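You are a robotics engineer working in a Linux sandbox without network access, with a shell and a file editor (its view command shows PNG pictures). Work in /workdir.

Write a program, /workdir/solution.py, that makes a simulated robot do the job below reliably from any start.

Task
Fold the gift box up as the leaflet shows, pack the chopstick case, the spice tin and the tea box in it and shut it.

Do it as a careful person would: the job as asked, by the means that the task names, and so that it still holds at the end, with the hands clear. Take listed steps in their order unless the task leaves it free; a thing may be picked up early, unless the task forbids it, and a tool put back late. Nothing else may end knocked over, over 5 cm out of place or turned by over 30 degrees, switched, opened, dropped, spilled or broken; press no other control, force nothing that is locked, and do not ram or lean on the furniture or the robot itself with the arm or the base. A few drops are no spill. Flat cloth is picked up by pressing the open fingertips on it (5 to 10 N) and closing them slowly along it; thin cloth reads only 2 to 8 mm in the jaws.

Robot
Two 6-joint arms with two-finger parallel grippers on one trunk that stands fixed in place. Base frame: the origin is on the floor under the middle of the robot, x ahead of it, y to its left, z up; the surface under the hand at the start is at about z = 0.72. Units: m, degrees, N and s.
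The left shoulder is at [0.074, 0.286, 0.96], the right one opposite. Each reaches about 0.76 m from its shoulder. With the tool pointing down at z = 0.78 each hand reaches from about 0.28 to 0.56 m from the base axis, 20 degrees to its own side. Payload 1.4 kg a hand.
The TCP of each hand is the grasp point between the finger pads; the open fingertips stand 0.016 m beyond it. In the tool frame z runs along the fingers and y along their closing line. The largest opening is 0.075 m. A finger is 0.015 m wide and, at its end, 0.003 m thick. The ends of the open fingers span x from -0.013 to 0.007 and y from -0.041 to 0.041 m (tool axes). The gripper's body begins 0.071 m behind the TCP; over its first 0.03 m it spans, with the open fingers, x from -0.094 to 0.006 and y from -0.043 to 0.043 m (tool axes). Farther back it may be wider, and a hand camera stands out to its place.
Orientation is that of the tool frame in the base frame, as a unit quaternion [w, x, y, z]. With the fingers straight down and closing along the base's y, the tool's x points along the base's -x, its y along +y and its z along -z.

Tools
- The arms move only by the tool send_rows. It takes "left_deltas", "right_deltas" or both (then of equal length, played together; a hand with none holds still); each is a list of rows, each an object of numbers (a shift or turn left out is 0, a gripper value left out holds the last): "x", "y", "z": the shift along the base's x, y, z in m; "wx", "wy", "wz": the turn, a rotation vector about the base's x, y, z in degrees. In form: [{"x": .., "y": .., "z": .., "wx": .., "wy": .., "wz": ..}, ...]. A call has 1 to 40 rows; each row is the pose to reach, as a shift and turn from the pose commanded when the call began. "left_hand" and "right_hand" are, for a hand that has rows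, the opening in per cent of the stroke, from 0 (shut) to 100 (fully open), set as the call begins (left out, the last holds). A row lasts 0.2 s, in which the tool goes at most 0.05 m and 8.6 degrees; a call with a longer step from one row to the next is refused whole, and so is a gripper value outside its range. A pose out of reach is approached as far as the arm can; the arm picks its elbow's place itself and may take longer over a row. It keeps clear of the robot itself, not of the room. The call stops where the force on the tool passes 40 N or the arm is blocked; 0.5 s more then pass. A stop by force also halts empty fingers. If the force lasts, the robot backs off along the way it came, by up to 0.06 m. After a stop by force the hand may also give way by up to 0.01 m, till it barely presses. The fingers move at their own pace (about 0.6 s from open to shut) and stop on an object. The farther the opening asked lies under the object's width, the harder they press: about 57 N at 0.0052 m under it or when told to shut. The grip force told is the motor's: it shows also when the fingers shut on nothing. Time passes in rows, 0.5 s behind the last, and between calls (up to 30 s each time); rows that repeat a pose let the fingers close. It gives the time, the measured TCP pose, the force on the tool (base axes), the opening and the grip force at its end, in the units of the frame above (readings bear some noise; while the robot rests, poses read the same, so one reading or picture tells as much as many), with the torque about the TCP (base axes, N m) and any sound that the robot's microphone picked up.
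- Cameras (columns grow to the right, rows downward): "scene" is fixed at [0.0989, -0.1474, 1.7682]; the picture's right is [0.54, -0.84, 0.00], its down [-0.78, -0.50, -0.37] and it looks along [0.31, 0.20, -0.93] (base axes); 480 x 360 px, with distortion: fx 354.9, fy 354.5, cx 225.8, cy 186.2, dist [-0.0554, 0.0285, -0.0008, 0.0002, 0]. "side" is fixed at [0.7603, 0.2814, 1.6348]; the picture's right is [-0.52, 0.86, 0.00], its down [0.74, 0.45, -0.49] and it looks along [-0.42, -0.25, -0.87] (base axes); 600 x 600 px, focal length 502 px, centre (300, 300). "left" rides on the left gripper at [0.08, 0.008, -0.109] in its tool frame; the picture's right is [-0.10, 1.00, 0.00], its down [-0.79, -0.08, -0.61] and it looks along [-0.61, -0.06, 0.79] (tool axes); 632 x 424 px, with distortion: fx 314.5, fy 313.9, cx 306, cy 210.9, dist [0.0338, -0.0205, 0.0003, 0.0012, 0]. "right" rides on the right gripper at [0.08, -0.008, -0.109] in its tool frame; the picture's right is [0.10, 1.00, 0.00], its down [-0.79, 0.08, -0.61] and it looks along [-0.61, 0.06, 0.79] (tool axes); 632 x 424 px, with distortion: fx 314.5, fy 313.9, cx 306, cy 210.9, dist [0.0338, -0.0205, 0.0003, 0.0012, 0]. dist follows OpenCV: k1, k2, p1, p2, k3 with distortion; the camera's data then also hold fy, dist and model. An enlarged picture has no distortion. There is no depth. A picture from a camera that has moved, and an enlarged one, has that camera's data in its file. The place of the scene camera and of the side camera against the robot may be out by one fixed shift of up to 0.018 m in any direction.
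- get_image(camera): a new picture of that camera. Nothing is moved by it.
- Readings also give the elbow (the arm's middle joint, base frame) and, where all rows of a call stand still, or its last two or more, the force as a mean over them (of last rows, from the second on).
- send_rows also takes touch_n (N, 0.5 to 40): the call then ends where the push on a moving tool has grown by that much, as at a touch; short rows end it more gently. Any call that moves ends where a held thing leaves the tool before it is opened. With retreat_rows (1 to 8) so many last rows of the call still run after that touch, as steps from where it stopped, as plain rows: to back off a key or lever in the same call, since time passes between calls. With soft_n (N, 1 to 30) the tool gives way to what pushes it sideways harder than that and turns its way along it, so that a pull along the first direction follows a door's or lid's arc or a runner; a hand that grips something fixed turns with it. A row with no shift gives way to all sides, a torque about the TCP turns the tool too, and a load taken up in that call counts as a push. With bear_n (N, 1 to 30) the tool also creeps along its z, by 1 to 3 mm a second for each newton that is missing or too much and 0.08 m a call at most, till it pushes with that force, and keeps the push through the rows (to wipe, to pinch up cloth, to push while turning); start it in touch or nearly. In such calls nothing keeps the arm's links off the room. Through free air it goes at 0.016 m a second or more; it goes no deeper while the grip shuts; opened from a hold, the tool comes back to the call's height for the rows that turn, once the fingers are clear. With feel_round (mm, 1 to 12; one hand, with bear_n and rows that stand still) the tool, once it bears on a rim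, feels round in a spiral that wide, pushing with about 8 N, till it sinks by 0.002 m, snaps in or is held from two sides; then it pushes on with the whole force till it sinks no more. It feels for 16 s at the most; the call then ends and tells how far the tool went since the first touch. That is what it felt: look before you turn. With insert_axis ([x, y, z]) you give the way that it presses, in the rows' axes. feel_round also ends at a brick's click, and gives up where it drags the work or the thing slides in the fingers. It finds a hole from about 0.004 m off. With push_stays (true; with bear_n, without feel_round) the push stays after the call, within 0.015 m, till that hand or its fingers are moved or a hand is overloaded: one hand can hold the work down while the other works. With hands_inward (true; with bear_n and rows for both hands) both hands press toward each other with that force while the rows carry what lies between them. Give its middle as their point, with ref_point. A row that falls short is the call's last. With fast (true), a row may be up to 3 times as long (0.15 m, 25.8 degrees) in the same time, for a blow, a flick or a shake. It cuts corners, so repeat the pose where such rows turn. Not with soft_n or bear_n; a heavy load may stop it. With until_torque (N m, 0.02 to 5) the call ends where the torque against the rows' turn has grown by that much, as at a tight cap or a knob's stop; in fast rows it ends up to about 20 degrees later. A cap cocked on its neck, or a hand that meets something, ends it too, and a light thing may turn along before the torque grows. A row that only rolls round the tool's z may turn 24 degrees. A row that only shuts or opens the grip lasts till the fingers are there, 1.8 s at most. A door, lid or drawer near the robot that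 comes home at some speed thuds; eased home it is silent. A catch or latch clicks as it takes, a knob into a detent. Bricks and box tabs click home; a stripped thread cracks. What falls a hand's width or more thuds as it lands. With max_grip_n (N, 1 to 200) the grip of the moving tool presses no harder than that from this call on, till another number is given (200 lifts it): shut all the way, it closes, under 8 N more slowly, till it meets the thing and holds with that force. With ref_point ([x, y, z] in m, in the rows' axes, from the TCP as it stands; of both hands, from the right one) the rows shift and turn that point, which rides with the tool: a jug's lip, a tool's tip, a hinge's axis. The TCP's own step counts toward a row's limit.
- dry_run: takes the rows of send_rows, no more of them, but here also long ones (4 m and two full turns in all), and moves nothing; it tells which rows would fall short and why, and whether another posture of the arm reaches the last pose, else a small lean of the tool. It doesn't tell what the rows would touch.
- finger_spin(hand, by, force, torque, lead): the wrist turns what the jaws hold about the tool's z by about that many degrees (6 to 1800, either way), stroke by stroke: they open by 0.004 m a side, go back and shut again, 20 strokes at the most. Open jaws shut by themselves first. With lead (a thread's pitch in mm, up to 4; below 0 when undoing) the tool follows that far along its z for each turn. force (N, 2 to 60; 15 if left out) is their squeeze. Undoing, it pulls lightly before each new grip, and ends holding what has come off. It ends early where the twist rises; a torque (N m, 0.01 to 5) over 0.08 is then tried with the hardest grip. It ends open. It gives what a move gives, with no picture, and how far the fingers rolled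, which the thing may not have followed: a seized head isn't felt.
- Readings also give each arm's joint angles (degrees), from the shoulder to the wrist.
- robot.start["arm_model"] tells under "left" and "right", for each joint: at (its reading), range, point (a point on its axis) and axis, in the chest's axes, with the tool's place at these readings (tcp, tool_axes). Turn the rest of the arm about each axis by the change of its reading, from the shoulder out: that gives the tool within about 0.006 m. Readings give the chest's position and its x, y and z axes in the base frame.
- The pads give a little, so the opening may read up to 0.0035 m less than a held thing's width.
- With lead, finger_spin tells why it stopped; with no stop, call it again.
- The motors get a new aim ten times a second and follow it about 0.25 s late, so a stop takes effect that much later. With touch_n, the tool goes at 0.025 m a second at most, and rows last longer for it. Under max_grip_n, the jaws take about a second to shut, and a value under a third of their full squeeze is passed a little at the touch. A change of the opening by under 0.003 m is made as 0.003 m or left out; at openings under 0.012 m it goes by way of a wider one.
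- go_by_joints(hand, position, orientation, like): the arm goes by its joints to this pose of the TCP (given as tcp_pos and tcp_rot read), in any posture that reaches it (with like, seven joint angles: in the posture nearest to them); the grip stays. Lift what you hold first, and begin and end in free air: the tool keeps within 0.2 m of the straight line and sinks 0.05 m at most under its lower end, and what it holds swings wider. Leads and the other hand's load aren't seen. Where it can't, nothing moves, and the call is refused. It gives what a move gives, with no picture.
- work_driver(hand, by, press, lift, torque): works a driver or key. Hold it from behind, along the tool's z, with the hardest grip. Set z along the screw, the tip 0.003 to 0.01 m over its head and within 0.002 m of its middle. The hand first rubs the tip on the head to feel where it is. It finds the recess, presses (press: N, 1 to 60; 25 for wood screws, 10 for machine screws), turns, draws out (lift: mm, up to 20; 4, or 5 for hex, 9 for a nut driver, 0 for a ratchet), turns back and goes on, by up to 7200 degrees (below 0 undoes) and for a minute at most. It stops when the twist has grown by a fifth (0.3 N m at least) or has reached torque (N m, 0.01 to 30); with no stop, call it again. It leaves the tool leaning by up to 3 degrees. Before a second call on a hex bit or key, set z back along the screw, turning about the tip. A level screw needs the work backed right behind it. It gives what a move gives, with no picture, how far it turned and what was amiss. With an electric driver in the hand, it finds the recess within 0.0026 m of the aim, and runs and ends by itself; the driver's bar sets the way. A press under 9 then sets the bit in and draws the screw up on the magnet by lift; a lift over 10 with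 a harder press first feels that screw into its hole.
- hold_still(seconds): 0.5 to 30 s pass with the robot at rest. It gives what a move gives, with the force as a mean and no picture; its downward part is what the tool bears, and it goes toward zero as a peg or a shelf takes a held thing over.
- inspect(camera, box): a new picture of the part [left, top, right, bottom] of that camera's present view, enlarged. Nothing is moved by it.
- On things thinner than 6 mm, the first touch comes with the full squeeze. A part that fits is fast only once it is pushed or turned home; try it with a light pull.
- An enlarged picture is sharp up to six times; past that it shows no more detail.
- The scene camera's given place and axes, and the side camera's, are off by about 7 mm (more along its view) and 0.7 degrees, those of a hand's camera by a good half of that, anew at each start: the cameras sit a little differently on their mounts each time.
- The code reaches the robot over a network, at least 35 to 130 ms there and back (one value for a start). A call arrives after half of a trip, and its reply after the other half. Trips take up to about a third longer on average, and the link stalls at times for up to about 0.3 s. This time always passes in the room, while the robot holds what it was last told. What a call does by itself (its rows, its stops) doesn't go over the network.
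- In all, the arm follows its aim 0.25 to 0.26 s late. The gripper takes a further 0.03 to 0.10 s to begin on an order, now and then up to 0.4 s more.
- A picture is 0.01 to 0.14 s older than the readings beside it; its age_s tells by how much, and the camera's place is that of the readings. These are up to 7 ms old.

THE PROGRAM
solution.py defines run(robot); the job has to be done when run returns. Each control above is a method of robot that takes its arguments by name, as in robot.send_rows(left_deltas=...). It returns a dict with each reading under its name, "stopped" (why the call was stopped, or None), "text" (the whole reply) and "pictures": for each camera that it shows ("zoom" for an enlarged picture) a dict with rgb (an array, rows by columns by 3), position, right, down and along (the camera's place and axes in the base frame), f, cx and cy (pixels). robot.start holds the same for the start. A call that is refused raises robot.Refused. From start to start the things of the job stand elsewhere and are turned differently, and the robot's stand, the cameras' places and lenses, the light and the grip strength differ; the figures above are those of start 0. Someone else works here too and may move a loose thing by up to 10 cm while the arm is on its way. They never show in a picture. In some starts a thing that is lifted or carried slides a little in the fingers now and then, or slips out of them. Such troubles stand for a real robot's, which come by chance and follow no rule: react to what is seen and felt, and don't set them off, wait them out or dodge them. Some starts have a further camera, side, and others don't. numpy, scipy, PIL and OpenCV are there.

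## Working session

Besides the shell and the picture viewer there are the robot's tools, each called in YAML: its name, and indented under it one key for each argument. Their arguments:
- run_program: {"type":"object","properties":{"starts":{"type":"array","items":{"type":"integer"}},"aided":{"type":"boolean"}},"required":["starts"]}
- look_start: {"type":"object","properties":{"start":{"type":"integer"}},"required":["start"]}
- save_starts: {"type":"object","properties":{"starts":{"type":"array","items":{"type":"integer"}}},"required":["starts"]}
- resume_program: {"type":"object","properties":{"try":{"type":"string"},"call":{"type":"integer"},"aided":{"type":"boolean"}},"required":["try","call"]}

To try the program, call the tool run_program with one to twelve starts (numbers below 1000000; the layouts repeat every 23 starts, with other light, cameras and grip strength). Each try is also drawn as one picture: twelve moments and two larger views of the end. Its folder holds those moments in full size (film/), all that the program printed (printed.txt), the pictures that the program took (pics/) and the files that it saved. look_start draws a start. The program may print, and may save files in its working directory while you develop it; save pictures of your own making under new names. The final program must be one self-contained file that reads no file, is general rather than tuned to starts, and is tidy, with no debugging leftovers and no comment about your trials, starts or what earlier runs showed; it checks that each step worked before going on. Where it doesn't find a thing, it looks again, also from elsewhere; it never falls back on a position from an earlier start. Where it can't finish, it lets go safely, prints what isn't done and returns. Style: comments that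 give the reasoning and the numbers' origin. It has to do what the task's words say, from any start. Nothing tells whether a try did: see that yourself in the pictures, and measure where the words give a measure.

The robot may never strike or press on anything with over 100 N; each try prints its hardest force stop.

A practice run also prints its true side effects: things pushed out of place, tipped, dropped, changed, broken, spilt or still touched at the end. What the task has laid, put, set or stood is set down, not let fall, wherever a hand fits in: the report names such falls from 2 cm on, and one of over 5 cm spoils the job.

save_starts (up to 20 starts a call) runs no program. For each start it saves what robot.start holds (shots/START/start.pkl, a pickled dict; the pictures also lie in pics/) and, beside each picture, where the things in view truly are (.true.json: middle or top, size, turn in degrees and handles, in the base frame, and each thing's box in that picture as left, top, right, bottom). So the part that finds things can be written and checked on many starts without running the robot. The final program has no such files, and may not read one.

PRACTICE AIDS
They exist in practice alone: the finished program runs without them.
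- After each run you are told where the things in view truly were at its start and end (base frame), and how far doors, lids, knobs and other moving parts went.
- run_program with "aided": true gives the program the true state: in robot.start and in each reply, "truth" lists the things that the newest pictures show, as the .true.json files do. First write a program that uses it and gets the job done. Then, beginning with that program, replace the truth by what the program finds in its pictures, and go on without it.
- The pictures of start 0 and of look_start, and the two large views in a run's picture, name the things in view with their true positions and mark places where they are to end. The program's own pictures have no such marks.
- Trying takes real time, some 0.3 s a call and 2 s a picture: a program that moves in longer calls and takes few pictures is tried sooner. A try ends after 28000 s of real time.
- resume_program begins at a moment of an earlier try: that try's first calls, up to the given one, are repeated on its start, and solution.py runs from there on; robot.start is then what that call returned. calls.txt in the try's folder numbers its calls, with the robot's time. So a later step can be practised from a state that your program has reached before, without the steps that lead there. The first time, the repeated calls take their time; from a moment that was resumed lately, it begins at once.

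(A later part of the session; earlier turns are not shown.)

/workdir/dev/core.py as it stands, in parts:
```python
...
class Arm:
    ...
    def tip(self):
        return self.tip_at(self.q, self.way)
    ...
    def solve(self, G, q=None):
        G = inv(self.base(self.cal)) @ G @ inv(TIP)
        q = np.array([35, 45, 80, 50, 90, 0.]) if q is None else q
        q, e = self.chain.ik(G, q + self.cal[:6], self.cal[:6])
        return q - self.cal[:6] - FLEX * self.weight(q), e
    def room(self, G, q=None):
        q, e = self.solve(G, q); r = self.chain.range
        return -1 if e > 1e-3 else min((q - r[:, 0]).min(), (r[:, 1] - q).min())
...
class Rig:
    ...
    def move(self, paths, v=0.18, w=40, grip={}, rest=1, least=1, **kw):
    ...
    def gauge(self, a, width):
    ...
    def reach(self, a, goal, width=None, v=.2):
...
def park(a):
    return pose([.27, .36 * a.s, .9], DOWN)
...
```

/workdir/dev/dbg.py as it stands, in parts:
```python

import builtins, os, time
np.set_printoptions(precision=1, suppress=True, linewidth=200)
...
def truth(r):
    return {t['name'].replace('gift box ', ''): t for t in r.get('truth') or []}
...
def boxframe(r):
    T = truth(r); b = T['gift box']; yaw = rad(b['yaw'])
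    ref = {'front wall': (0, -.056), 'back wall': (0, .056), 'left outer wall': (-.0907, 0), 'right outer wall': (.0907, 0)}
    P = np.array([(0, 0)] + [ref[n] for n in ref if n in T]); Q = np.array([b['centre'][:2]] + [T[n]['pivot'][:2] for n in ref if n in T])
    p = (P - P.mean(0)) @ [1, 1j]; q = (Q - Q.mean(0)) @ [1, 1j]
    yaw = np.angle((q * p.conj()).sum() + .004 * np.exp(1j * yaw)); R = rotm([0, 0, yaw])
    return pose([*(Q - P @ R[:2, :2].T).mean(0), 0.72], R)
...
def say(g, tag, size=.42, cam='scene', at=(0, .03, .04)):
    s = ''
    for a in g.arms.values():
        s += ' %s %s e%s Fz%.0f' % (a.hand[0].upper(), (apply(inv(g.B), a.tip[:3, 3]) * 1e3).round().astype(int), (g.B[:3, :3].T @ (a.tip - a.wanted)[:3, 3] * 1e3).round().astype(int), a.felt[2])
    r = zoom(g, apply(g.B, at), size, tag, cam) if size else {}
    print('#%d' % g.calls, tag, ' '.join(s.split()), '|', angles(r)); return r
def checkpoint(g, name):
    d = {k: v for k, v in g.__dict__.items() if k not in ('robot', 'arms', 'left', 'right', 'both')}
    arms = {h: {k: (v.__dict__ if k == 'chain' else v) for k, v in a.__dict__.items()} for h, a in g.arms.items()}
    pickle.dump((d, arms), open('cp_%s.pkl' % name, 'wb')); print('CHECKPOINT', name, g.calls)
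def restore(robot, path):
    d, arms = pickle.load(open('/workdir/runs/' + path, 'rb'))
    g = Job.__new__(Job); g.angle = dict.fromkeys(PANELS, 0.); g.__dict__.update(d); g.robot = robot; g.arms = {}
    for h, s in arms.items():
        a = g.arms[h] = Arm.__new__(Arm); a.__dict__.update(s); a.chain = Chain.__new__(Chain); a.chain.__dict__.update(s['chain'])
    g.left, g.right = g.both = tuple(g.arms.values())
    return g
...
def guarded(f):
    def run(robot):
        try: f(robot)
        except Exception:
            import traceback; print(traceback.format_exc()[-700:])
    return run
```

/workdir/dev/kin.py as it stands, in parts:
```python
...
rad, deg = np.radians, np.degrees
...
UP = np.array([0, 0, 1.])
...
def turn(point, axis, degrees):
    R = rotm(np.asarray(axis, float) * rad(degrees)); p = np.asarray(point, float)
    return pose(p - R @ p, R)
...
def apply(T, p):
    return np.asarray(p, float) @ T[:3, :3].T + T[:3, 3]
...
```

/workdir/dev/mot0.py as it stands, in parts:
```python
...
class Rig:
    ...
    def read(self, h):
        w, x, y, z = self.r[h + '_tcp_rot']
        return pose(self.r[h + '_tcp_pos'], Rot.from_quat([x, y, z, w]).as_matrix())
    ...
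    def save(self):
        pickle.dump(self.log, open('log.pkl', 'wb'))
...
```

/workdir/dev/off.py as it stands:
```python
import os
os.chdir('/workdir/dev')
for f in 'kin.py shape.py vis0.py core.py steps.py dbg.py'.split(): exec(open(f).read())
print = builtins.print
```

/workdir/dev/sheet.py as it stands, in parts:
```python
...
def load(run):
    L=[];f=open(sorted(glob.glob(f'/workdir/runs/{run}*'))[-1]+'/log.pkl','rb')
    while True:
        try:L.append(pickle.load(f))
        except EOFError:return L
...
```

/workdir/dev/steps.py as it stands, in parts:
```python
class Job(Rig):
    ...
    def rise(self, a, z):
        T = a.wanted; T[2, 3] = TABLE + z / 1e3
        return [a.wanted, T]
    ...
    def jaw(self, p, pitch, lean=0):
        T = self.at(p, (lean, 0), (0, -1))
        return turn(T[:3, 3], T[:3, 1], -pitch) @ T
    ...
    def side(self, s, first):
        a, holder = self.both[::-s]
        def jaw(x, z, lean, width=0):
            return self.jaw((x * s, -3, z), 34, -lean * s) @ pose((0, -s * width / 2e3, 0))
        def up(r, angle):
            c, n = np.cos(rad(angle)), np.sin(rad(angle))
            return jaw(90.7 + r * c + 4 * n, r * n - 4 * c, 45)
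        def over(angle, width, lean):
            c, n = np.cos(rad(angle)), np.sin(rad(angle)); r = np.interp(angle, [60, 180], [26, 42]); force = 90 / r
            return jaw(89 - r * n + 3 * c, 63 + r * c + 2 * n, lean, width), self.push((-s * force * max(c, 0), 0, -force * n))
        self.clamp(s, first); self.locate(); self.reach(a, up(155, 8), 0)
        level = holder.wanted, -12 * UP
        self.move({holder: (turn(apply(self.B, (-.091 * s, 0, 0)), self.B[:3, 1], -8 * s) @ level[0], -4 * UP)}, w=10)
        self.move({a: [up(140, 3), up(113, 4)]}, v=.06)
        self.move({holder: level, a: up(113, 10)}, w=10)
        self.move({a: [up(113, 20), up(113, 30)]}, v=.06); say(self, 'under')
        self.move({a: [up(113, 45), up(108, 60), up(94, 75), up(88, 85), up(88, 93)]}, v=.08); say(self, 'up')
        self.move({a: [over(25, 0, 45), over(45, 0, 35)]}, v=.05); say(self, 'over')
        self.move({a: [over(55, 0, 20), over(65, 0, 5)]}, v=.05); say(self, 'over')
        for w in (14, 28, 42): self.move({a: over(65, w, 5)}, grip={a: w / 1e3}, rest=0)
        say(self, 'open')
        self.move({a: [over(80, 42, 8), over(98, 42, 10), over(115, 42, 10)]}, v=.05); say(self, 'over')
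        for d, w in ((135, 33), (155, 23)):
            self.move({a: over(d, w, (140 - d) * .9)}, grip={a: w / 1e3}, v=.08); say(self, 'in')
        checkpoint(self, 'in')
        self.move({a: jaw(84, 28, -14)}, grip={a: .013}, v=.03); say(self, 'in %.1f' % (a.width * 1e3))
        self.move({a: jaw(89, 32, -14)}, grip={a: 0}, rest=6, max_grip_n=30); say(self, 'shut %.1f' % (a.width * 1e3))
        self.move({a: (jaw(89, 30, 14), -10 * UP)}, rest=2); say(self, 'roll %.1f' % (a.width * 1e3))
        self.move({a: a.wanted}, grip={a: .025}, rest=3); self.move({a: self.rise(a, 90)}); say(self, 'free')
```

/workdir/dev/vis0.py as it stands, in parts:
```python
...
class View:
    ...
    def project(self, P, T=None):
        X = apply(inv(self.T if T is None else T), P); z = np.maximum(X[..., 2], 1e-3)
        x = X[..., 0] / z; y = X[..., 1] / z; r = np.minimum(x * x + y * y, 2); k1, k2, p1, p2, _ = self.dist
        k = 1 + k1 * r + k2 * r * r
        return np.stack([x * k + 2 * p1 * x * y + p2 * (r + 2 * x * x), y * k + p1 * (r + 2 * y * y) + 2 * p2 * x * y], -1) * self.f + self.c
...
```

resume_program:
  try: "049_start4"
  call: 167
  aided: true

```text
start 4: the program ran to its end; ended at 351 s after 35 calls; force stops 0; side effects: gift box left front ear is still touched; gift box left back ear is still touched; gift box right side is still touched; gift box right inner is still touched; picture: runs/055_start4/film.png
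truly, at the start (base frame, m): gift box middle [0.332, 0.069, 0.721], turned -90.0 degrees; chopstick case middle [0.431, 0.337, 0.728], turned 170.0 degrees; gift box inside top [0.336, 0.069, 0.722], turned -90.0 degrees; spice tin middle [0.288, -0.252, 0.729], turned 9.0 degrees; tea box middle [0.471, -0.228, 0.729], turned 17.0 degrees; gift box right inner wall middle [0.332, -0.119, 0.721], turned to 0.0 degrees (shut 90.0, open 0.0); gift box right wall top middle [0.332, -0.087, 0.721], turned to 0.0 degrees (shut 90.0, open 0.0); gift box right outer wall middle [0.332, -0.053, 0.721], turned to -0.0 degrees (shut 90.0, open 0.0); gift box left outer wall middle [0.333, 0.191, 0.721], turned to -0.0 degrees (shut 90.0, open 0.0); gift box left back ear middle [0.418, 0.182, 0.721], turned to 0.0 degrees (shut 90.0, open 0.0); gift box back wall middle [0.419, 0.068, 0.721], turned to -0.0 degrees (shut 90.0, open 0.0); gift box right front ear middle [0.247, -0.044, 0.721], turned to -0.0 degrees (shut 90.0, open 0.0); gift box left wall top middle [0.333, 0.224, 0.721], turned to 0.0 degrees (shut 90.0, open 0.0); gift box right back ear middle [0.417, -0.045, 0.721], turned to 0.0 degrees (shut 90.0, open 0.0); gift box left front ear middle [0.247, 0.182, 0.721], turned to -0.0 degrees (shut 90.0, open 0.0); gift box front wall middle [0.246, 0.069, 0.721], turned to 0.0 degrees (shut 90.0, open 0.0)
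truly, at the end (base frame, m): gift box middle [0.401, -0.007, 0.721], turned -88.0 degrees; chopstick case middle [0.431, 0.337, 0.728], turned 170.0 degrees; gift box inside top [0.405, -0.007, 0.722], turned -88.0 degrees; spice tin middle [0.288, -0.252, 0.729], turned 9.0 degrees; tea box middle [0.409, -0.27, 0.729], turned 71.0 degrees; gift box right front ear middle [0.372, -0.097, 0.752], turned to 89.5 degrees (shut 90.0, open 0.0); gift box right inner wall middle [0.403, -0.084, 0.754], turned to 61.0 degrees (shut 90.0, open 0.0); gift box right outer wall middle [0.404, -0.098, 0.753], turned to 89.9 degrees (shut 90.0, open 0.0); gift box right wall top middle [0.404, -0.095, 0.783], turned to 101.8 degrees (shut 90.0, open 0.0); gift box left front ear middle [0.365, 0.081, 0.751], turned to 86.7 degrees (shut 90.0, open 0.0); gift box left back ear middle [0.43, 0.083, 0.751], turned to 87.2 degrees (shut 90.0, open 0.0); gift box left outer wall middle [0.396, 0.115, 0.721], turned to 0.7 degrees (shut 90.0, open 0.0); gift box right back ear middle [0.436, -0.095, 0.752], turned to 89.5 degrees (shut 90.0, open 0.0); gift box left wall top middle [0.395, 0.148, 0.721], turned to 0.0 degrees (shut 90.0, open 0.0); gift box front wall middle [0.344, -0.009, 0.752], turned to 88.4 degrees (shut 90.0, open 0.0); gift box left inner wall middle [0.394, 0.181, 0.722], turned to 0.0 degrees (shut 90.0, open 0.0)
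truly, parts that move: gift box right inner wall turns from 90 (shut) to 0 (open) degrees: 0 at the start, 0 to 61 on the way, 61 at the end; gift box right wall top turns from 90 (shut) to 0 (open) degrees: 0 at the start, 0 to 101.8 on the way, 101.8 at the end; gift box right outer wall turns from 90 (shut) to 0 (open) degrees: -0 at the start, -0 to 90.4 on the way, 89.9 at the end; gift box left outer wall turns from 90 (shut) to 0 (open) degrees: -0 at the start, -0 to 7.7 on the way, 0.7 at the end; gift box left back ear turns from 90 (shut) to 0 (open) degrees: 0 at the start, 0 to 89.7 on the way, 87.2 at the end; gift box back wall turns from 90 (shut) to 0 (open) degrees: -0 at the start, -0 to 87.7 on the way, 87.7 at the end; gift box right front ear turns from 90 (shut) to 0 (open) degrees: -0 at the start, -0 to 90.1 on the way, 89.5 at the end; gift box left wall top turns from 90 (shut) to 0 (open) degrees: 0 at the start, 0 to 0 on the way, 0 at the end
```

```bash
cd /workdir; dev/last | sed -E 's/ L \[[^]]*\] e\[[^]]*\] Fz-?[0-9]+//; s/ \| box.*//; s/l[bf]e=[0-9]+ //g' | tail -14
```

```text
  File "solution.py", line 652, in run
    g.side(1, True); checkpoint(g, 'side')
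    ~~~~~~^^^^^^^^^
  File "solution.py", line 580, in side
    self.move({a: over(d, w, (140 - d) * .9)}, grip={a: w / 1e3}, v=.08); say(self, 'in')
    ~~~~~~~~~^^^^^^^^^^^^^^^^^^^^^^^^^^^^^^^^^^^^^^^^^^^^^^^^^^^^^^^^^^^
  File "solution.py", line 299, in move
    return self.play(rows, grip, **kw)
           ~~~~~~~~~^^^^^^^^^^^^^^^^^^
  File "solution.py", line 323, in play
    if 'out of reach' in r['text']: raise Failed('short')
                                    ^^^^^^^^^^^^^^^^^^^^^
<run_path>.Failed: short
```

```bash
cd /workdir; dev/last | sed -E 's/ L \[[^]]*\] e\[[^]]*\] Fz-?[0-9]+//; s/ \| box.*//; s/l[bf]e=[0-9]+ //g' | tail -18 | head -5; sed -i 's/print(traceback.format_exc()\[-700:\])/print([(f.name, f.lineno) for f in traceback.extract_tb(sys.exc_info()[2])], repr(sys.exc_info()[1]))/; s/^import builtins, os, time/import builtins, os, time, sys/' dev/dbg.py
```

```text
t recent call last):
  File "solution.py", line 644, in run
    try: f(robot)
         ~^^^^^^^
  File "solution.py", line 652, in run
```

```bash
cd /workdir; dev/last | sed -E 's/ L \[[^]]*\] e\[[^]]*\] Fz-?[0-9]+//; s/ \| box.*//; s/l[bf]e=[0-9]+ //g' | grep -E '^#20|!'
```

```text
#201 in R [75 -5 35] e[-2 -1 -2] Fz2 | fw=88 low=1 rbe=89 rfe=89 riw=56 row=88 rwt=83
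   ! 202 ['right hand out of reach, approached as far as the arm can: row 3 (row 3: the arm would meet the other arm; short by 0.001 m and 3.0 degrees)', 'the right forearm leant on something, up to 10 N']
```

```bash
cd /workdir/dev; cat > /tmp/a.py <<'E'
exec(open('/workdir/dev/off.py').read()); g=restore(None,'054_start4/cp_side.pkl')
for s in (1,-1):
  a=g.both[s>0]
  for bx in (.37,.395,.42):
    g.B[0,3]=bx
    for pitch in (34,42,48,54):
        T=g.jaw((88*s,20,8),pitch,6*s); q=a.solve(T)[0]
        print(a.hand,bx,pitch,q.round(),'room %.0f'%a.room(T),(g.gauge(a,.02)(q)*1e3).round())
E
python3 /tmp/a.py; python3 - <<'E'
import pickle
s=pickle.load(open('/workdir/shots/4/start.pkl','rb'));print(s['arm_model']['right']['range'])
E
ls /workdir/runs/054_start4/film
```

```text
right 0.37 34 [ 42.  34. 125.  -5. 117.  31.] room 50 [-14.  10.  29. -54.]
right 0.37 42 [ 45.  33. 132. -17. 123.  30.] room 43 [-13.  10.  36. -40.]
right 0.37 48 [ 47.  35. 136. -28. 127.  29.] room 39 [-11.   9.  38. -25.]
right 0.37 54 [ 49.  37. 140. -39. 131.  27.] room 35 [-14.  -7.  14.  -9.]
right 0.395 34 [ 39.  36. 120.  -3. 116.  29.] room 55 [-14.  10.  52. -47.]
right 0.395 42 [ 42.  36. 128. -17. 121.  27.] room 47 [-13.  10.  55. -48.]
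right 0.395 48 [ 44.  37. 132. -28. 125.  26.] room 43 [-10.   9.  55. -37.]
right 0.395 54 [ 46.  39. 136. -39. 129.  24.] room 39 [-14.  -7.  30. -20.]
right 0.42 34 [ 37.  39. 115.  -2. 115.  26.] room 60 [-14.  11.  76. -30.]
right 0.42 42 [ 39.  38. 123. -16. 120.  25.] room 52 [-14.  10.  77. -43.]
right 0.42 48 [ 41.  39. 128. -27. 123.  23.] room 47 [-10.  10.  74. -42.]
right 0.42 54 [ 42.  40. 132. -39. 127.  21.] room 43 [-13.  -7.  49. -32.]
left 0.37 34 [ 41.  39. 116.   6. 117.  33.] room 59 [ -6.  11.  61. -10.]
left 0.37 42 [ 43.  39. 123.  -7. 123.  32.] room 52 [-6. 10. 65. -3.]
left 0.37 48 [ 45.  39. 128. -18. 127.  30.] room 47 [-6. 10. 57.  5.]
left 0.37 54 [ 47.  41. 132. -29. 131.  28.] room 43 [-7. -7. 33. 12.]
left 0.395 34 [ 39.  42. 110.   8. 116.  31.] room 62 [-6. 11. 85. -5.]
left 0.395 42 [ 41.  41. 118.  -6. 121.  29.] room 57 [-6. 11. 86. -4.]
left 0.395 48 [ 42.  41. 123. -17. 125.  28.] room 52 [-6. 10. 77.  2.]
left 0.395 54 [ 44.  43. 127. -29. 129.  25.] room 48 [-7. -6. 53. 10.]
left 0.42 34 [ 36.  45. 104.  10. 115.  29.] room 63 [ -6.  12. 109.   7.]
left 0.42 42 [ 38.  43. 113.  -4. 120.  27.] room 58 [ -6.  11. 109.  -1.]
left 0.42 48 [ 40.  44. 118. -15. 123.  25.] room 55 [-6. 10. 98.  1.]
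left 0.42 54 [ 41.  45. 123. -27. 127.  23.] room 51 [-7. -6. 75.  8.]
[[-148.0, 173.0], [-88.0, 118.0], [0.0, 0.0], [2.0, 175.0], [-88.0, 88.0], [2.0, 178.0], [-118.0, 118.0]]
00_295s.png
01_295s.png
02_313s.png
03_313s.png
04_313s.png
05_331s.png
06_331s.png
07_349s.png
08_349s.png
09_349s.png
10_357s.png
11_357s.png
```

View /workdir/runs/055_start4/film.png

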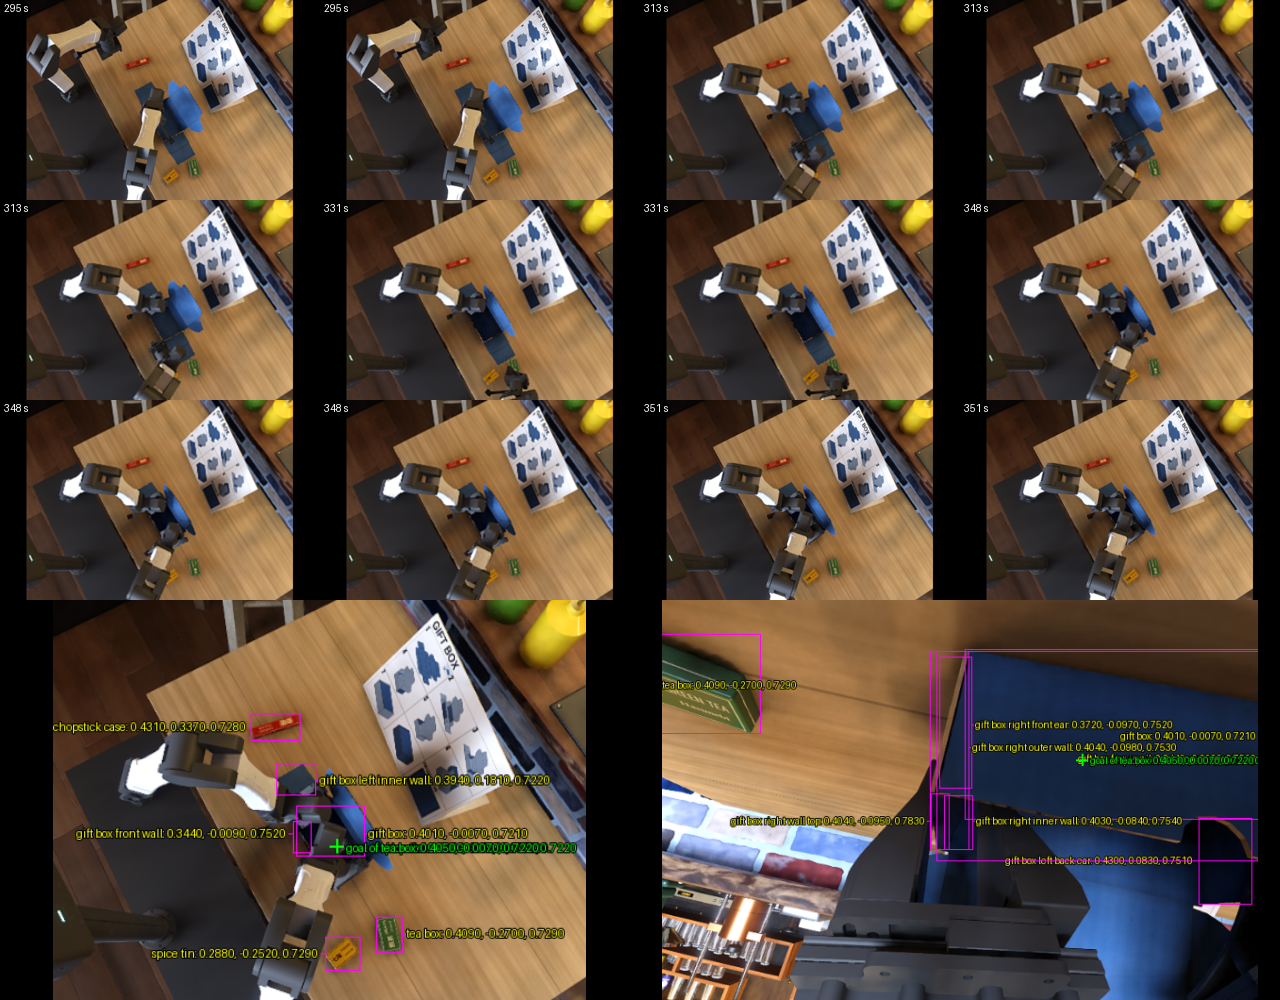

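```bash
cd /workdir/dev; python3 - <<'E'
s=open('steps.py').read()
a=s.index("        for d, w in ((135, 33), (155, 23)):")
s=s[:a]+'''        self.move({a: over(135, 36, 0)}, grip={a: .036}, v=.08); say(self, 'in')
        checkpoint(self, 'in'); self.seat(s)
    def seat(self, s):
        a, holder = self.both[::-s]
        jaw = lambda x, y, z, pitch, lean=0: self.jaw((x * s, y, z), pitch, -lean * s)
        self.move({a: jaw(70, 10, 14, 38, -4)}, grip={a: .044}, v=.05); say(self, 'in %.1f' % (a.width * 1e3))
        self.move({a: jaw(78, 10, 10, 38, -6)}, grip={a: .027}, v=.03); say(self, 'in %.1f' % (a.width * 1e3))
        self.move({a: jaw(89, 10, 12, 38, -6)}, grip={a: 0}, rest=6, max_grip_n=30, v=.03); say(self, 'shut %.1f' % (a.width * 1e3))
        self.move({a: jaw(89, 10, 14, 38, 8)}, rest=2); say(self, 'roll %.1f' % (a.width * 1e3))
        self.move({a: jaw(88, 15, 22, 48)}, grip={a: .008}, rest=2); say(self, 'loose %.1f' % (a.width * 1e3))
        self.move({a: [jaw(88, 15, 12, 48), (jaw(88, 15, 12, 48), -20 * UP)]}, v=.03, rest=2); say(self, 'press %.1f' % (a.width * 1e3))
        self.move({a: a.wanted}, grip={a: .025}, rest=3); self.move({a: self.rise(a, 90)}); say(self, 'free')
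'''
open('steps.py','w').write(s)
E
./b; cat > l <<'E'
#!/bin/bash
# compact log: l [tail lines]
/workdir/dev/last | sed -E 's/ tilt 0//; s/\[ /[/g' | tail -${1:-100} | cut -c1-${2:-200}
E
chmod +x l
```

```text
(no output)
```

resume_program:
  try: "049_start4"
  call: 167
  aided: true

```text
start 4: the program ran to its end; ended at 363 s after 49 calls; force stops 0; side effects: gift box is still touched; gift box left front ear is still touched; gift box left back ear is still touched; gift box left side is still touched; picture: runs/056_start4/film.png
truly, at the start (base frame, m): gift box middle [0.332, 0.069, 0.721], turned -90.0 degrees; chopstick case middle [0.431, 0.337, 0.728], turned 170.0 degrees; gift box inside top [0.336, 0.069, 0.722], turned -90.0 degrees; spice tin middle [0.288, -0.252, 0.729], turned 9.0 degrees; tea box middle [0.471, -0.228, 0.729], turned 17.0 degrees; gift box right inner wall middle [0.332, -0.119, 0.721], turned to 0.0 degrees (shut 90.0, open 0.0); gift box right wall top middle [0.332, -0.087, 0.721], turned to 0.0 degrees (shut 90.0, open 0.0); gift box right outer wall middle [0.332, -0.053, 0.721], turned to -0.0 degrees (shut 90.0, open 0.0); gift box left outer wall middle [0.333, 0.191, 0.721], turned to -0.0 degrees (shut 90.0, open 0.0); gift box left back ear middle [0.418, 0.182, 0.721], turned to 0.0 degrees (shut 90.0, open 0.0); gift box back wall middle [0.419, 0.068, 0.721], turned to -0.0 degrees (shut 90.0, open 0.0); gift box right front ear middle [0.247, -0.044, 0.721], turned to -0.0 degrees (shut 90.0, open 0.0); gift box left wall top middle [0.333, 0.224, 0.721], turned to 0.0 degrees (shut 90.0, open 0.0); gift box right back ear middle [0.417, -0.045, 0.721], turned to 0.0 degrees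 (shut 90.0, open 0.0); gift box left front ear middle [0.247, 0.182, 0.721], turned to -0.0 degrees (shut 90.0, open 0.0); gift box front wall middle [0.246, 0.069, 0.721], turned to 0.0 degrees (shut 90.0, open 0.0)
truly, at the end (base frame, m): gift box middle [0.394, -0.014, 0.721], turned -91.0 degrees; chopstick case middle [0.431, 0.337, 0.728], turned 170.0 degrees; gift box inside top [0.398, -0.014, 0.722], turned -91.0 degrees; spice tin middle [0.288, -0.252, 0.729], turned 9.0 degrees; tea box middle [0.408, -0.272, 0.729], turned 71.0 degrees; gift box left front ear middle [0.362, 0.075, 0.751], turned to 89.7 degrees (shut 90.0, open 0.0); gift box left outer wall middle [0.395, 0.108, 0.721], turned to 0.0 degrees (shut 90.0, open 0.0); gift box left back ear middle [0.428, 0.074, 0.752], turned to 89.9 degrees (shut 90.0, open 0.0); gift box right inner wall middle [0.392, -0.113, 0.783], turned to 63.1 degrees (shut 90.0, open 0.0); gift box right lid wing middle [0.459, -0.12, 0.838], turned to 1.5 degrees (shut 90.0, open 0.0); gift box left wall top middle [0.396, 0.142, 0.721], turned to 0.0 degrees (shut 90.0, open 0.0); gift box right wall top middle [0.392, -0.143, 0.772], turned to 48.4 degrees (shut 90.0, open 0.0); gift box right back ear middle [0.425, -0.104, 0.752], turned to 86.6 degrees (shut 90.0, open 0.0); gift box right front ear middle [0.36, -0.102, 0.751], turned to 88.3 degrees (shut 90.0, open 0.0); gift box right outer wall middle [0.392, -0.124, 0.745], turned to 51.5 degrees (shut 90.0, open 0.0); gift box lid middle [0.461, -0.015, 0.837], turned to -6.1 degrees (shut 90.0, open 0.0)
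truly, parts that move: gift box right inner wall turns from 90 (shut) to 0 (open) degrees: 0 at the start, 0 to 116.2 on the way, 63.1 at the end; gift box right wall top turns from 90 (shut) to 0 (open) degrees: 0 at the start, 0 to 96.3 on the way, 48.4 at the end; gift box right outer wall turns from 90 (shut) to 0 (open) degrees: -0 at the start, -0 to 90.5 on the way, 51.5 at the end; gift box left outer wall turns from 90 (shut) to 0 (open) degrees: -0 at the start, -0 to 7.8 on the way, 0 at the end; gift box left back ear turns from 90 (shut) to 0 (open) degrees: 0 at the start, 0 to 90.6 on the way, 89.9 at the end; gift box back wall turns from 90 (shut) to 0 (open) degrees: -0 at the start, -0 to 87.4 on the way, 87.2 at the end; gift box right front ear turns from 90 (shut) to 0 (open) degrees: -0 at the start, -0 to 90.9 on the way, 88.3 at the end; gift box left wall top turns from 90 (shut) to 0 (open) degrees: 0 at the start, 0 to 0 on the way, 0 at the end
```

```bash
cd /workdir; dev/l 14 | sed -E 's/ L \[[^]]*\] e\[[^]]*\] Fz-?[0-9]+//; s/ \| box.*//; s/l[bf]e=[0-9]+ //g'
```

```text
#191 over R [70 -7 83] e[-3 -4 0] Fz-3 | rbe=90 rfe=90 riw=13 rlw=2 row=90 rwt=37
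#193 over R [59 -5 73] e[-7 -2 -3] Fz2 | fw=87 rbe=89 rfe=89 riw=11 rlw=2 row=88 rwt=70
#197 open R [79 -7 72] e[-8 -3 -2] Fz-1 | rbe=89 rfe=89 riw=9 rlw=2 row=84 rwt=74
#199 over R [74 -4 47] e[-4 0 0] Fz4 | fw=87 rbe=90 rfe=89 riw=63 rlw=2 row=83 rwt=58
#201 in R [75 -4 38] e[-5 -1 -1] Fz3 | fw=87 rbe=89 rfe=89 riw=60 row=87 rwt=77
CHECKPOINT in 201
#203 in 44.6 R [70 6 12] e[0 -4 -2] Fz2 | bw=87 fw=87 rbe=89 rfe=89 riw=58 row=89 rwt=87
#205 in 27.7 R [79 8 10] e[1 -2 0] Fz2 | bw=87 fw=88 rbe=90 rfe=90 riw=68 row=90 rwt=96
#207 shut 6.3 R [86 12 14] e[-3 2 2] Fz-1 | fw=88 low=1 rbe=90 rfe=90 riw=112 row=90 rwt=68
#209 roll 7.3 R [96 5 12] e[7 -5 -2] Fz-3 | fw=88 rbe=90 rfe=90 riw=116 row=90 rwt=63
#211 loose 7.9 R [95 7 15] e[7 -8 -7] Fz3 | fw=88 rbe=90 rfe=90 riw=107 row=90 rwt=72
#213 press 8.3 R [95 3 5] e[7 -12 -7] Fz30 | fw=88 rbe=91 rfe=91 riw=107 row=90 rwt=72
#216 free R [85 18 96] e[-3 3 6] Fz-2 | lid=-6 rbe=87 rfe=88 riw=63 rlw=2 row=52 rwt=48
CHECKPOINT side 216
```

```bash
cd /workdir; cat > /tmp/a.py <<'E'
exec(open('/workdir/dev/off.py').read())
import sys; sys.path.insert(0,'/workdir/dev')
from sheet import load
from PIL import Image
best=[]
for run in ('006','024','031','036'):
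  for l in load(run):
    if l['tag'] in ('left','right','macro') or 1:
        if not l['truth'] or 'gift box' not in truth(l): continue
        v=View(l['pic']); B=boxframe(l)
        if l['tag'] in ('left','right'): a=l['arms'][l['tag']]; v.T=a['tip']@a['eye']
        for p in [(sx*x,sy*.03,0) for sx in(-1,1) for sy in(-1,1) for x in (.086,.219)]:
            P=apply(B,p);u=v.project(P)
            if 60<u[0]<v.w-60 and 50<u[1]<v.h-50 and (l['tag'] not in ('left','right') or u[1]<200): best.append((abs(p[0]),min(v.f[0],2000)/np.linalg.norm(P-v.T[:3,3]),run,l['n'],l['tag'],u,v.rgb))
rows=[]
for x in (.086,.219):
  for hand in (0,1):
    b=sorted([e for e in best if e[0]==x and (e[4] in('left','right'))==hand],key=lambda e:-e[1])[:5]
    print([(round(e[1]),e[2],e[3]) for e in b])
    rows.append(np.hstack([cv2.resize(e[6][int(e[5][1])-45:int(e[5][1])+45,int(e[5][0])-55:int(e[5][0])+55],None,fx=2.5,fy=2.5,interpolation=cv2.INTER_CUBIC) for e in b]))
Image.fromarray((255*(np.vstack(rows)/255)**.7).astype('u1')).save('/workdir/dev/t.png')
E
python3 /tmp/a.py
```

```text
[(2011, '006', 71), (2011, '006', 74), (1697, '006', 66), (1697, '006', 77), (1687, '006', 66)]
[(4001, '024', 91), (1623, '006', 25), (1458, '006', 46), (1416, '006', 17), (1397, '006', 15)]
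[(1411, '006', 66), (1411, '006', 77), (1405, '006', 66), (1405, '006', 77), (833, '036', 100)]
[(1209, '006', 2), (1042, '006', 3), (1017, '006', 5), (842, '006', 40), (766, '006', 42)]
```

View /workdir/dev/t.png

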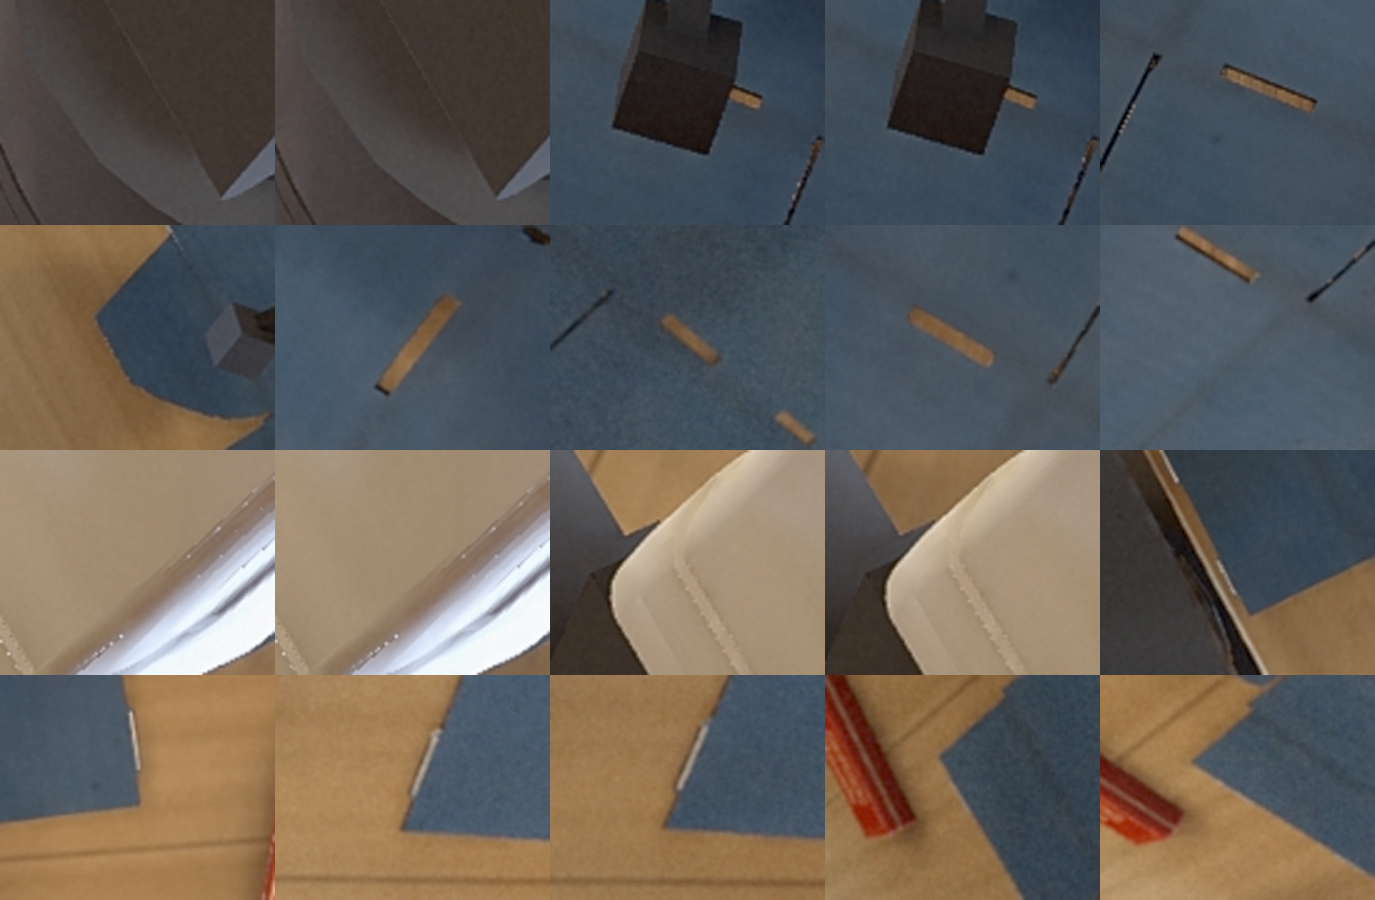

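```bash
cd /workdir/dev; python3 - <<'E'
s=open('steps.py').read()
a=s.index("        self.move({a: jaw(89, 10, 14, 38, 8)}")
s=s[:a]+'''        self.move({holder: holder.wanted}, grip={holder: .03}, rest=2); self.move({holder: self.rise(holder, 80)}); self.reach(holder, park(holder)); say(self, 'alone')
        checkpoint(self, 'shut'); self.pry(s)
    def pry(self, s):
        a = self.both[s > 0]; T = a.tip
        for d in (8, 14, 20, 26):
            self.move({a: (turn(apply(self.B, (.091 * s, 0, .02)), self.B[:3, 1], -d * s) @ T, -12 * UP)}, w=15, max_grip_n=25); say(self, 'pry %.1f %.0f' % (a.width * 1e3, deg(a.tip[:3, 2] @ self.B[:3, 0])))
        self.move({a: a.wanted}, grip={a: .04}, rest=3); self.move({a: self.rise(a, 90)}); say(self, 'free')
'''
open('steps.py','w').write(s)
E
./b
```

```text
(no output)
```

resume_program:
  try: "049_start4"
  call: 167
  aided: true

```text
start 4: the program ran to its end; ended at 356 s after 41 calls; force stops 1, the hardest at 40 N; side effects: gift box right side is still touched; gift box right inner is still touched; picture: runs/057_start4/film.png
truly, at the start (base frame, m): gift box middle [0.332, 0.069, 0.721], turned -90.0 degrees; chopstick case middle [0.431, 0.337, 0.728], turned 170.0 degrees; gift box inside top [0.336, 0.069, 0.722], turned -90.0 degrees; spice tin middle [0.288, -0.252, 0.729], turned 9.0 degrees; tea box middle [0.471, -0.228, 0.729], turned 17.0 degrees; gift box right inner wall middle [0.332, -0.119, 0.721], turned to 0.0 degrees (shut 90.0, open 0.0); gift box right wall top middle [0.332, -0.087, 0.721], turned to 0.0 degrees (shut 90.0, open 0.0); gift box right outer wall middle [0.332, -0.053, 0.721], turned to -0.0 degrees (shut 90.0, open 0.0); gift box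 left outer wall middle [0.333, 0.191, 0.721], turned to -0.0 degrees (shut 90.0, open 0.0); gift box left back ear middle [0.418, 0.182, 0.721], turned to 0.0 degrees (shut 90.0, open 0.0); gift box back wall middle [0.419, 0.068, 0.721], turned to -0.0 degrees (shut 90.0, open 0.0); gift box right front ear middle [0.247, -0.044, 0.721], turned to -0.0 degrees (shut 90.0, open 0.0); gift box left wall top middle [0.333, 0.224, 0.721], turned to 0.0 degrees (shut 90.0, open 0.0); gift box right back ear middle [0.417, -0.045, 0.721], turned to 0.0 degrees (shut 90.0, open 0.0); gift box left front ear middle [0.247, 0.182, 0.721], turned to -0.0 degrees (shut 90.0, open 0.0); gift box front wall middle [0.246, 0.069, 0.721], turned to 0.0 degrees (shut 90.0, open 0.0)
truly, at the end (base frame, m): gift box middle [0.4, -0.003, 0.723], turned -89.0 degrees; chopstick case middle [0.431, 0.337, 0.728], turned 170.0 degrees; gift box inside top [0.404, -0.003, 0.724], turned -89.0 degrees; spice tin middle [0.288, -0.252, 0.729], turned 9.0 degrees; tea box middle [0.411, -0.271, 0.729], turned 68.0 degrees; gift box right outer wall middle [0.402, -0.093, 0.756], turned to 90.3 degrees (shut 90.0, open 0.0); gift box right inner wall middle [0.402, -0.089, 0.758], turned to 112.6 degrees (shut 90.0, open 0.0); gift box right front ear middle [0.37, -0.092, 0.755], turned to 89.9 degrees (shut 90.0, open 0.0); gift box left front ear middle [0.366, 0.086, 0.751], turned to 88.4 degrees (shut 90.0, open 0.0); gift box left outer wall middle [0.397, 0.119, 0.721], turned to 1.2 degrees (shut 90.0, open 0.0); gift box left back ear middle [0.429, 0.087, 0.751], turned to 88.6 degrees (shut 90.0, open 0.0); gift box right back ear middle [0.434, -0.09, 0.755], turned to 89.9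 degrees (shut 90.0, open 0.0); gift box right wall top middle [0.402, -0.09, 0.788], turned to 67.5 degrees (shut 90.0, open 0.0); gift box left wall top middle [0.396, 0.152, 0.721], turned to 0.0 degrees (shut 90.0, open 0.0); gift box left inner wall middle [0.395, 0.185, 0.721], turned to 0.0 degrees (shut 90.0, open 0.0); gift box front wall middle [0.343, -0.004, 0.753], turned to 88.9 degrees (shut 90.0, open 0.0)
truly, parts that move: gift box right inner wall turns from 90 (shut) to 0 (open) degrees: 0 at the start, 0 to 112.6 on the way, 112.6 at the end; gift box right wall top turns from 90 (shut) to 0 (open) degrees: 0 at the start, 0 to 87.9 on the way, 67.5 at the end; gift box right outer wall turns from 90 (shut) to 0 (open) degrees: -0 at the start, -0 to 90.4 on the way, 90.3 at the end; gift box left outer wall turns from 90 (shut) to 0 (open) degrees: -0 at the start, -0 to 7.6 on the way, 1.2 at the end; gift box left back ear turns from 90 (shut) to 0 (open) degrees: 0 at the start, 0 to 90.4 on the way, 88.6 at the end; gift box back wall turns from 90 (shut) to 0 (open) degrees: -0 at the start, -0 to 88.4 on the way, 88.4 at the end; gift box right front ear turns from 90 (shut) to 0 (open) degrees: -0 at the start, -0 to 90.1 on the way, 89.9 at the end; gift box left wall top turns from 90 (shut) to 0 (open) degrees: 0 at the start, 0 to 0 on the way, 0 at the end
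```

```bash
cd /workdir; dev/l 16 | sed -E 's/ L \[[^]]*\] e\[[^]]*\] Fz-?[0-9]+//; s/l[bf]e=[0-9]+ //g'
```

```text
#176 prod R [117 88 98] e[1 0 -2] Fz-2 | bw=87 fw=87 lid=-6 rbe=86 rlw=2 | box 394 -4 -90
#179 clamp R [118 89 98] e[2 1 -2] Fz-2 | bw=87 fw=87 lid=-6 rbe=86 rlw=2 | box 394 -6 -89
#181 locate bw=87 fw=87 lid=-6 rbe=86 rlw=1 | box 395 -5 -89
#187 under R [193 -2 52] e[2 1 0] Fz-4 | bw=88 fw=88 low=1 riw=8 row=24 rwt=9 | box 397 -5 -89
#189 up R [91 -2 89] e[1 1 1] Fz3 | low=1 rbe=90 rfe=90 riw=4 rlw=1 row=90 rwt=5 | box 397 -5 -89
#191 over R [70 -6 84] e[-2 -3 1] Fz-3 | low=1 rbe=90 rfe=90 riw=13 rlw=1 row=90 rwt=38 | box 397 -5 -89
#193 over R [60 -6 73] e[-7 -2 -3] Fz1 | fw=88 low=1 rbe=89 rfe=89 riw=11 rlw=1 row=88 rwt=70 | box 397 -5 -89
#197 open R [80 -7 71] e[-7 -3 -3] Fz-1 | low=1 rbe=89 rfe=89 riw=9 rlw=1 row=84 rwt=76 | box 397 -5 -89
#199 over R [76 -4 47] e[-2 -1 0] Fz5 | fw=89 low=1 rbe=89 rfe=89 riw=66 row=82 rwt=55 | box 397 -5 -89
#201 in R [75 -4 38] e[-4 -1 -1] Fz2 | fw=89 low=1 rbe=89 rfe=89 riw=67 row=87 rwt=70 | box 397 -5 -89
CHECKPOINT in 201
#203 in 43.6 R [71 6 12] e[1 -4 -2] Fz3 | bw=88 fw=89 low=1 rbe=90 rfe=90 riw=67 row=89 rwt=78 | box 397 -5 -89
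#205 in 26.7 R [81 9 9] e[3 -1 -1] Fz3 | fw=89 low=1 rbe=90 rfe=90 riw=78 row=90 rwt=88 | box 397 -5 -89
#207 shut 6.3 R [86 12 14] e[-3 2 2] Fz-1 | fw=89 low=1 rbe=90 rfe=90 riw=112 row=90 rwt=68 | box 399 -4 -89 tilt 1
   ! 208 ['stopped in row 2 (left hand): the force on the tool passed its limit at 40 N (the readings are from after the stop); the commanded pose is now the measured one']
[('run', 652), ('run', 660), ('side', 580), ('seat', 587), ('move', 299), ('play', 322)] Failed('stopped in row 2 (left hand): the force on the tool passed its limit at 40 N (the readings are from aft
```

```bash
cd /workdir/dev; python3 - <<'E'
s=open('steps.py').read()
s=s.replace("self.move({holder: holder.wanted}, grip={holder: .03}, rest=2);","self.move({holder: holder.wanted}); self.move({holder: holder.wanted}, grip={holder: .03}, rest=2);")
s=s.replace("self.move({a: a.wanted}, grip={a: .04}, rest=3);","self.move({a: a.tip}); self.move({a: a.wanted}, grip={a: .04}, rest=3);")
open('steps.py','w').write(s)
E
./b
```

```text
(no output)
```

resume_program:
  try: "049_start4"
  call: 167
  aided: true

```text
start 4: the program ran to its end; ended at 375 s after 57 calls; force stops 0; side effects: none; picture: runs/058_start4/film.png
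truly, at the start (base frame, m): gift box middle [0.332, 0.069, 0.721], turned -90.0 degrees; chopstick case middle [0.431, 0.337, 0.728], turned 170.0 degrees; gift box inside top [0.336, 0.069, 0.722], turned -90.0 degrees; spice tin middle [0.288, -0.252, 0.729], turned 9.0 degrees; tea box middle [0.471, -0.228, 0.729], turned 17.0 degrees; gift box right inner wall middle [0.332, -0.119, 0.721], turned to 0.0 degrees (shut 90.0, open 0.0); gift box right wall top middle [0.332, -0.087, 0.721], turned to 0.0 degrees (shut 90.0, open 0.0); gift box right outer wall middle [0.332, -0.053, 0.721], turned to -0.0 degrees (shut 90.0, open 0.0); gift box left outer wall middle [0.333, 0.191, 0.721], turned to -0.0 degrees (shut 90.0, open 0.0); gift box left back ear middle [0.418, 0.182, 0.721], turned to 0.0 degrees (shut 90.0, open 0.0); gift box back wall middle [0.419, 0.068, 0.721], turned to -0.0 degrees (shut 90.0, open 0.0); gift box right front ear middle [0.247, -0.044, 0.721], turned to -0.0 degrees (shut 90.0, open 0.0); gift box left wall top middle [0.333, 0.224, 0.721], turned to 0.0 degrees (shut 90.0, open 0.0); gift box right back ear middle [0.417, -0.045, 0.721], turned to 0.0 degrees (shut 90.0, open 0.0); gift box left front ear middle [0.247, 0.182, 0.721], turned to -0.0 degrees (shut 90.0, open 0.0); gift box front wall middle [0.246, 0.069, 0.721], turned to 0.0 degrees (shut 90.0, open 0.0)
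truly, at the end (base frame, m): gift box middle [0.414, 0.061, 0.721], turned -90.0 degrees; chopstick case middle [0.431, 0.337, 0.728], turned 170.0 degrees; gift box inside top [0.418, 0.061, 0.722], turned -90.0 degrees; spice tin middle [0.288, -0.252, 0.729], turned 9.0 degrees; tea box middle [0.411, -0.27, 0.729], turned 69.0 degrees; gift box right wall top middle [0.413, -0.027, 0.783], turned to 86.7 degrees (shut 90.0, open 0.0); gift box right lid wing middle [0.48, -0.045, 0.838], turned to 1.4 degrees (shut 90.0, open 0.0); gift box right inner wall middle [0.413, -0.025, 0.753], turned to 92.6 degrees (shut 90.0, open 0.0); gift box right outer wall middle [0.413, -0.03, 0.752], turned to 89.6 degrees (shut 90.0, open 0.0); gift box right front ear middle [0.381, -0.027, 0.751], turned to 89.5 degrees (shut 90.0, open 0.0); gift box right back ear middle [0.446, -0.027, 0.752], turned to 89.5 degrees (shut 90.0, open 0.0); gift box lid middle [0.481, 0.061, 0.837], turned to -5.8 degrees (shut 90.0, open 0.0); gift box front wall middle [0.356, 0.062, 0.752], turned to 87.6 degrees (shut 90.0, open 0.0); gift box back wall middle [0.471, 0.061, 0.752], turned to 87.2 degrees (shut 90.0, open 0.0); gift box tuck flap middle [0.483, 0.061, 0.919], turned to 21.9 degrees (shut 90.0, open 0.0); gift box left front ear middle [0.382, 0.151, 0.751], turned to 88.2 degrees (shut 90.0, open 0.0)
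truly, parts that move: gift box right inner wall turns from 90 (shut) to 0 (open) degrees: 0 at the start, 0 to 110.2 on the way, 92.6 at the end; gift box right wall top turns from 90 (shut) to 0 (open) degrees: 0 at the start, 0 to 92.3 on the way, 86.7 at the end; gift box right outer wall turns from 90 (shut) to 0 (open) degrees: -0 at the start, -0 to 90.4 on the way, 89.6 at the end; gift box left outer wall turns from 90 (shut) to 0 (open) degrees: -0 at the start, -0 to 7.7 on the way, 1.5 at the end; gift box left back ear turns from 90 (shut) to 0 (open) degrees: 0 at the start, 0 to 90.7 on the way, 88.4 at the end; gift box back wall turns from 90 (shut) to 0 (open) degrees: -0 at the start, -0 to 87.3 on the way, 87.2 at the end; gift box right front ear turns from 90 (shut) to 0 (open) degrees: -0 at the start, -0 to 90.1 on the way, 89.5 at the end; gift box left wall top turns from 90 (shut) to 0 (open) degrees: 0 at the start, 0 to 0 on the way, 0 at the end
```

```bash
cd /workdir; dev/l 12 | sed -E 's/ L \[[^]]*\] e\[[^]]*\] Fz-?[0-9]+//; s/l[bf]e=[0-9]+ //g'
```

```text
#203 in 43.6 R [71 6 12] e[1 -3 -2] Fz3 | bw=87 fw=87 rbe=89 rfe=90 riw=64 row=89 rwt=82 | box 395 -3 -90
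#205 in 26.7 R [80 8 10] e[2 -2 0] Fz3 | bw=87 fw=87 rbe=90 rfe=90 riw=73 row=90 rwt=92 | box 395 -3 -90
#207 shut 6.3 R [86 10 13] e[-3 0 1] Fz-1 | fw=88 low=1 rbe=90 rfe=90 riw=109 row=90 rwt=71 | box 396 -3 -89 tilt 1
#212 alone R [84 13 16] e[-5 3 4] Fz-0 | bw=87 fw=88 lid=-6 rbe=90 rfe=90 riw=110 rlw=1 row=90 rwt=70 | box 398 -1 -88 tilt 2
CHECKPOINT shut 212
#214 pry 6.6 3 R [62 14 8] e[-22 1 -7] Fz10 | bw=87 fw=88 lid=-6 rbe=90 rfe=90 riw=108 rlw=1 row=90 rwt=72 | box 401 21 -88
#216 pry 7.3 4 R [45 16 7] e[-40 4 -7] Fz12 | bw=87 fw=88 lid=-6 rbe=90 rfe=90 riw=107 rlw=1 row=90 rwt=73 | box 406 40 -89
#218 pry 8.9 6 R [31 20 7] e[-54 8 -6] Fz12 | bw=87 fw=88 lid=-6 rbe=90 rfe=90 riw=103 rlw=1 row=90 rwt=77 | box 411 55 -89
   ! 219 ['heard: click, click']
#220 pry 14.5 11 R [32 21 6] e[-54 8 -7] Fz15 | bw=87 fw=88 lid=-6 rbe=90 rfe=90 riw=92 rlw=1 row=90 rwt=88 | box 412 56 -90
#224 free R [31 22 94] e[-2 2 4] Fz-2 | bw=87 fw=88 lid=-6 rbe=90 rfe=90 riw=93 rlw=1 row=90 rwt=87 tf=22 | box 414 61 -90
CHECKPOINT side 224
```

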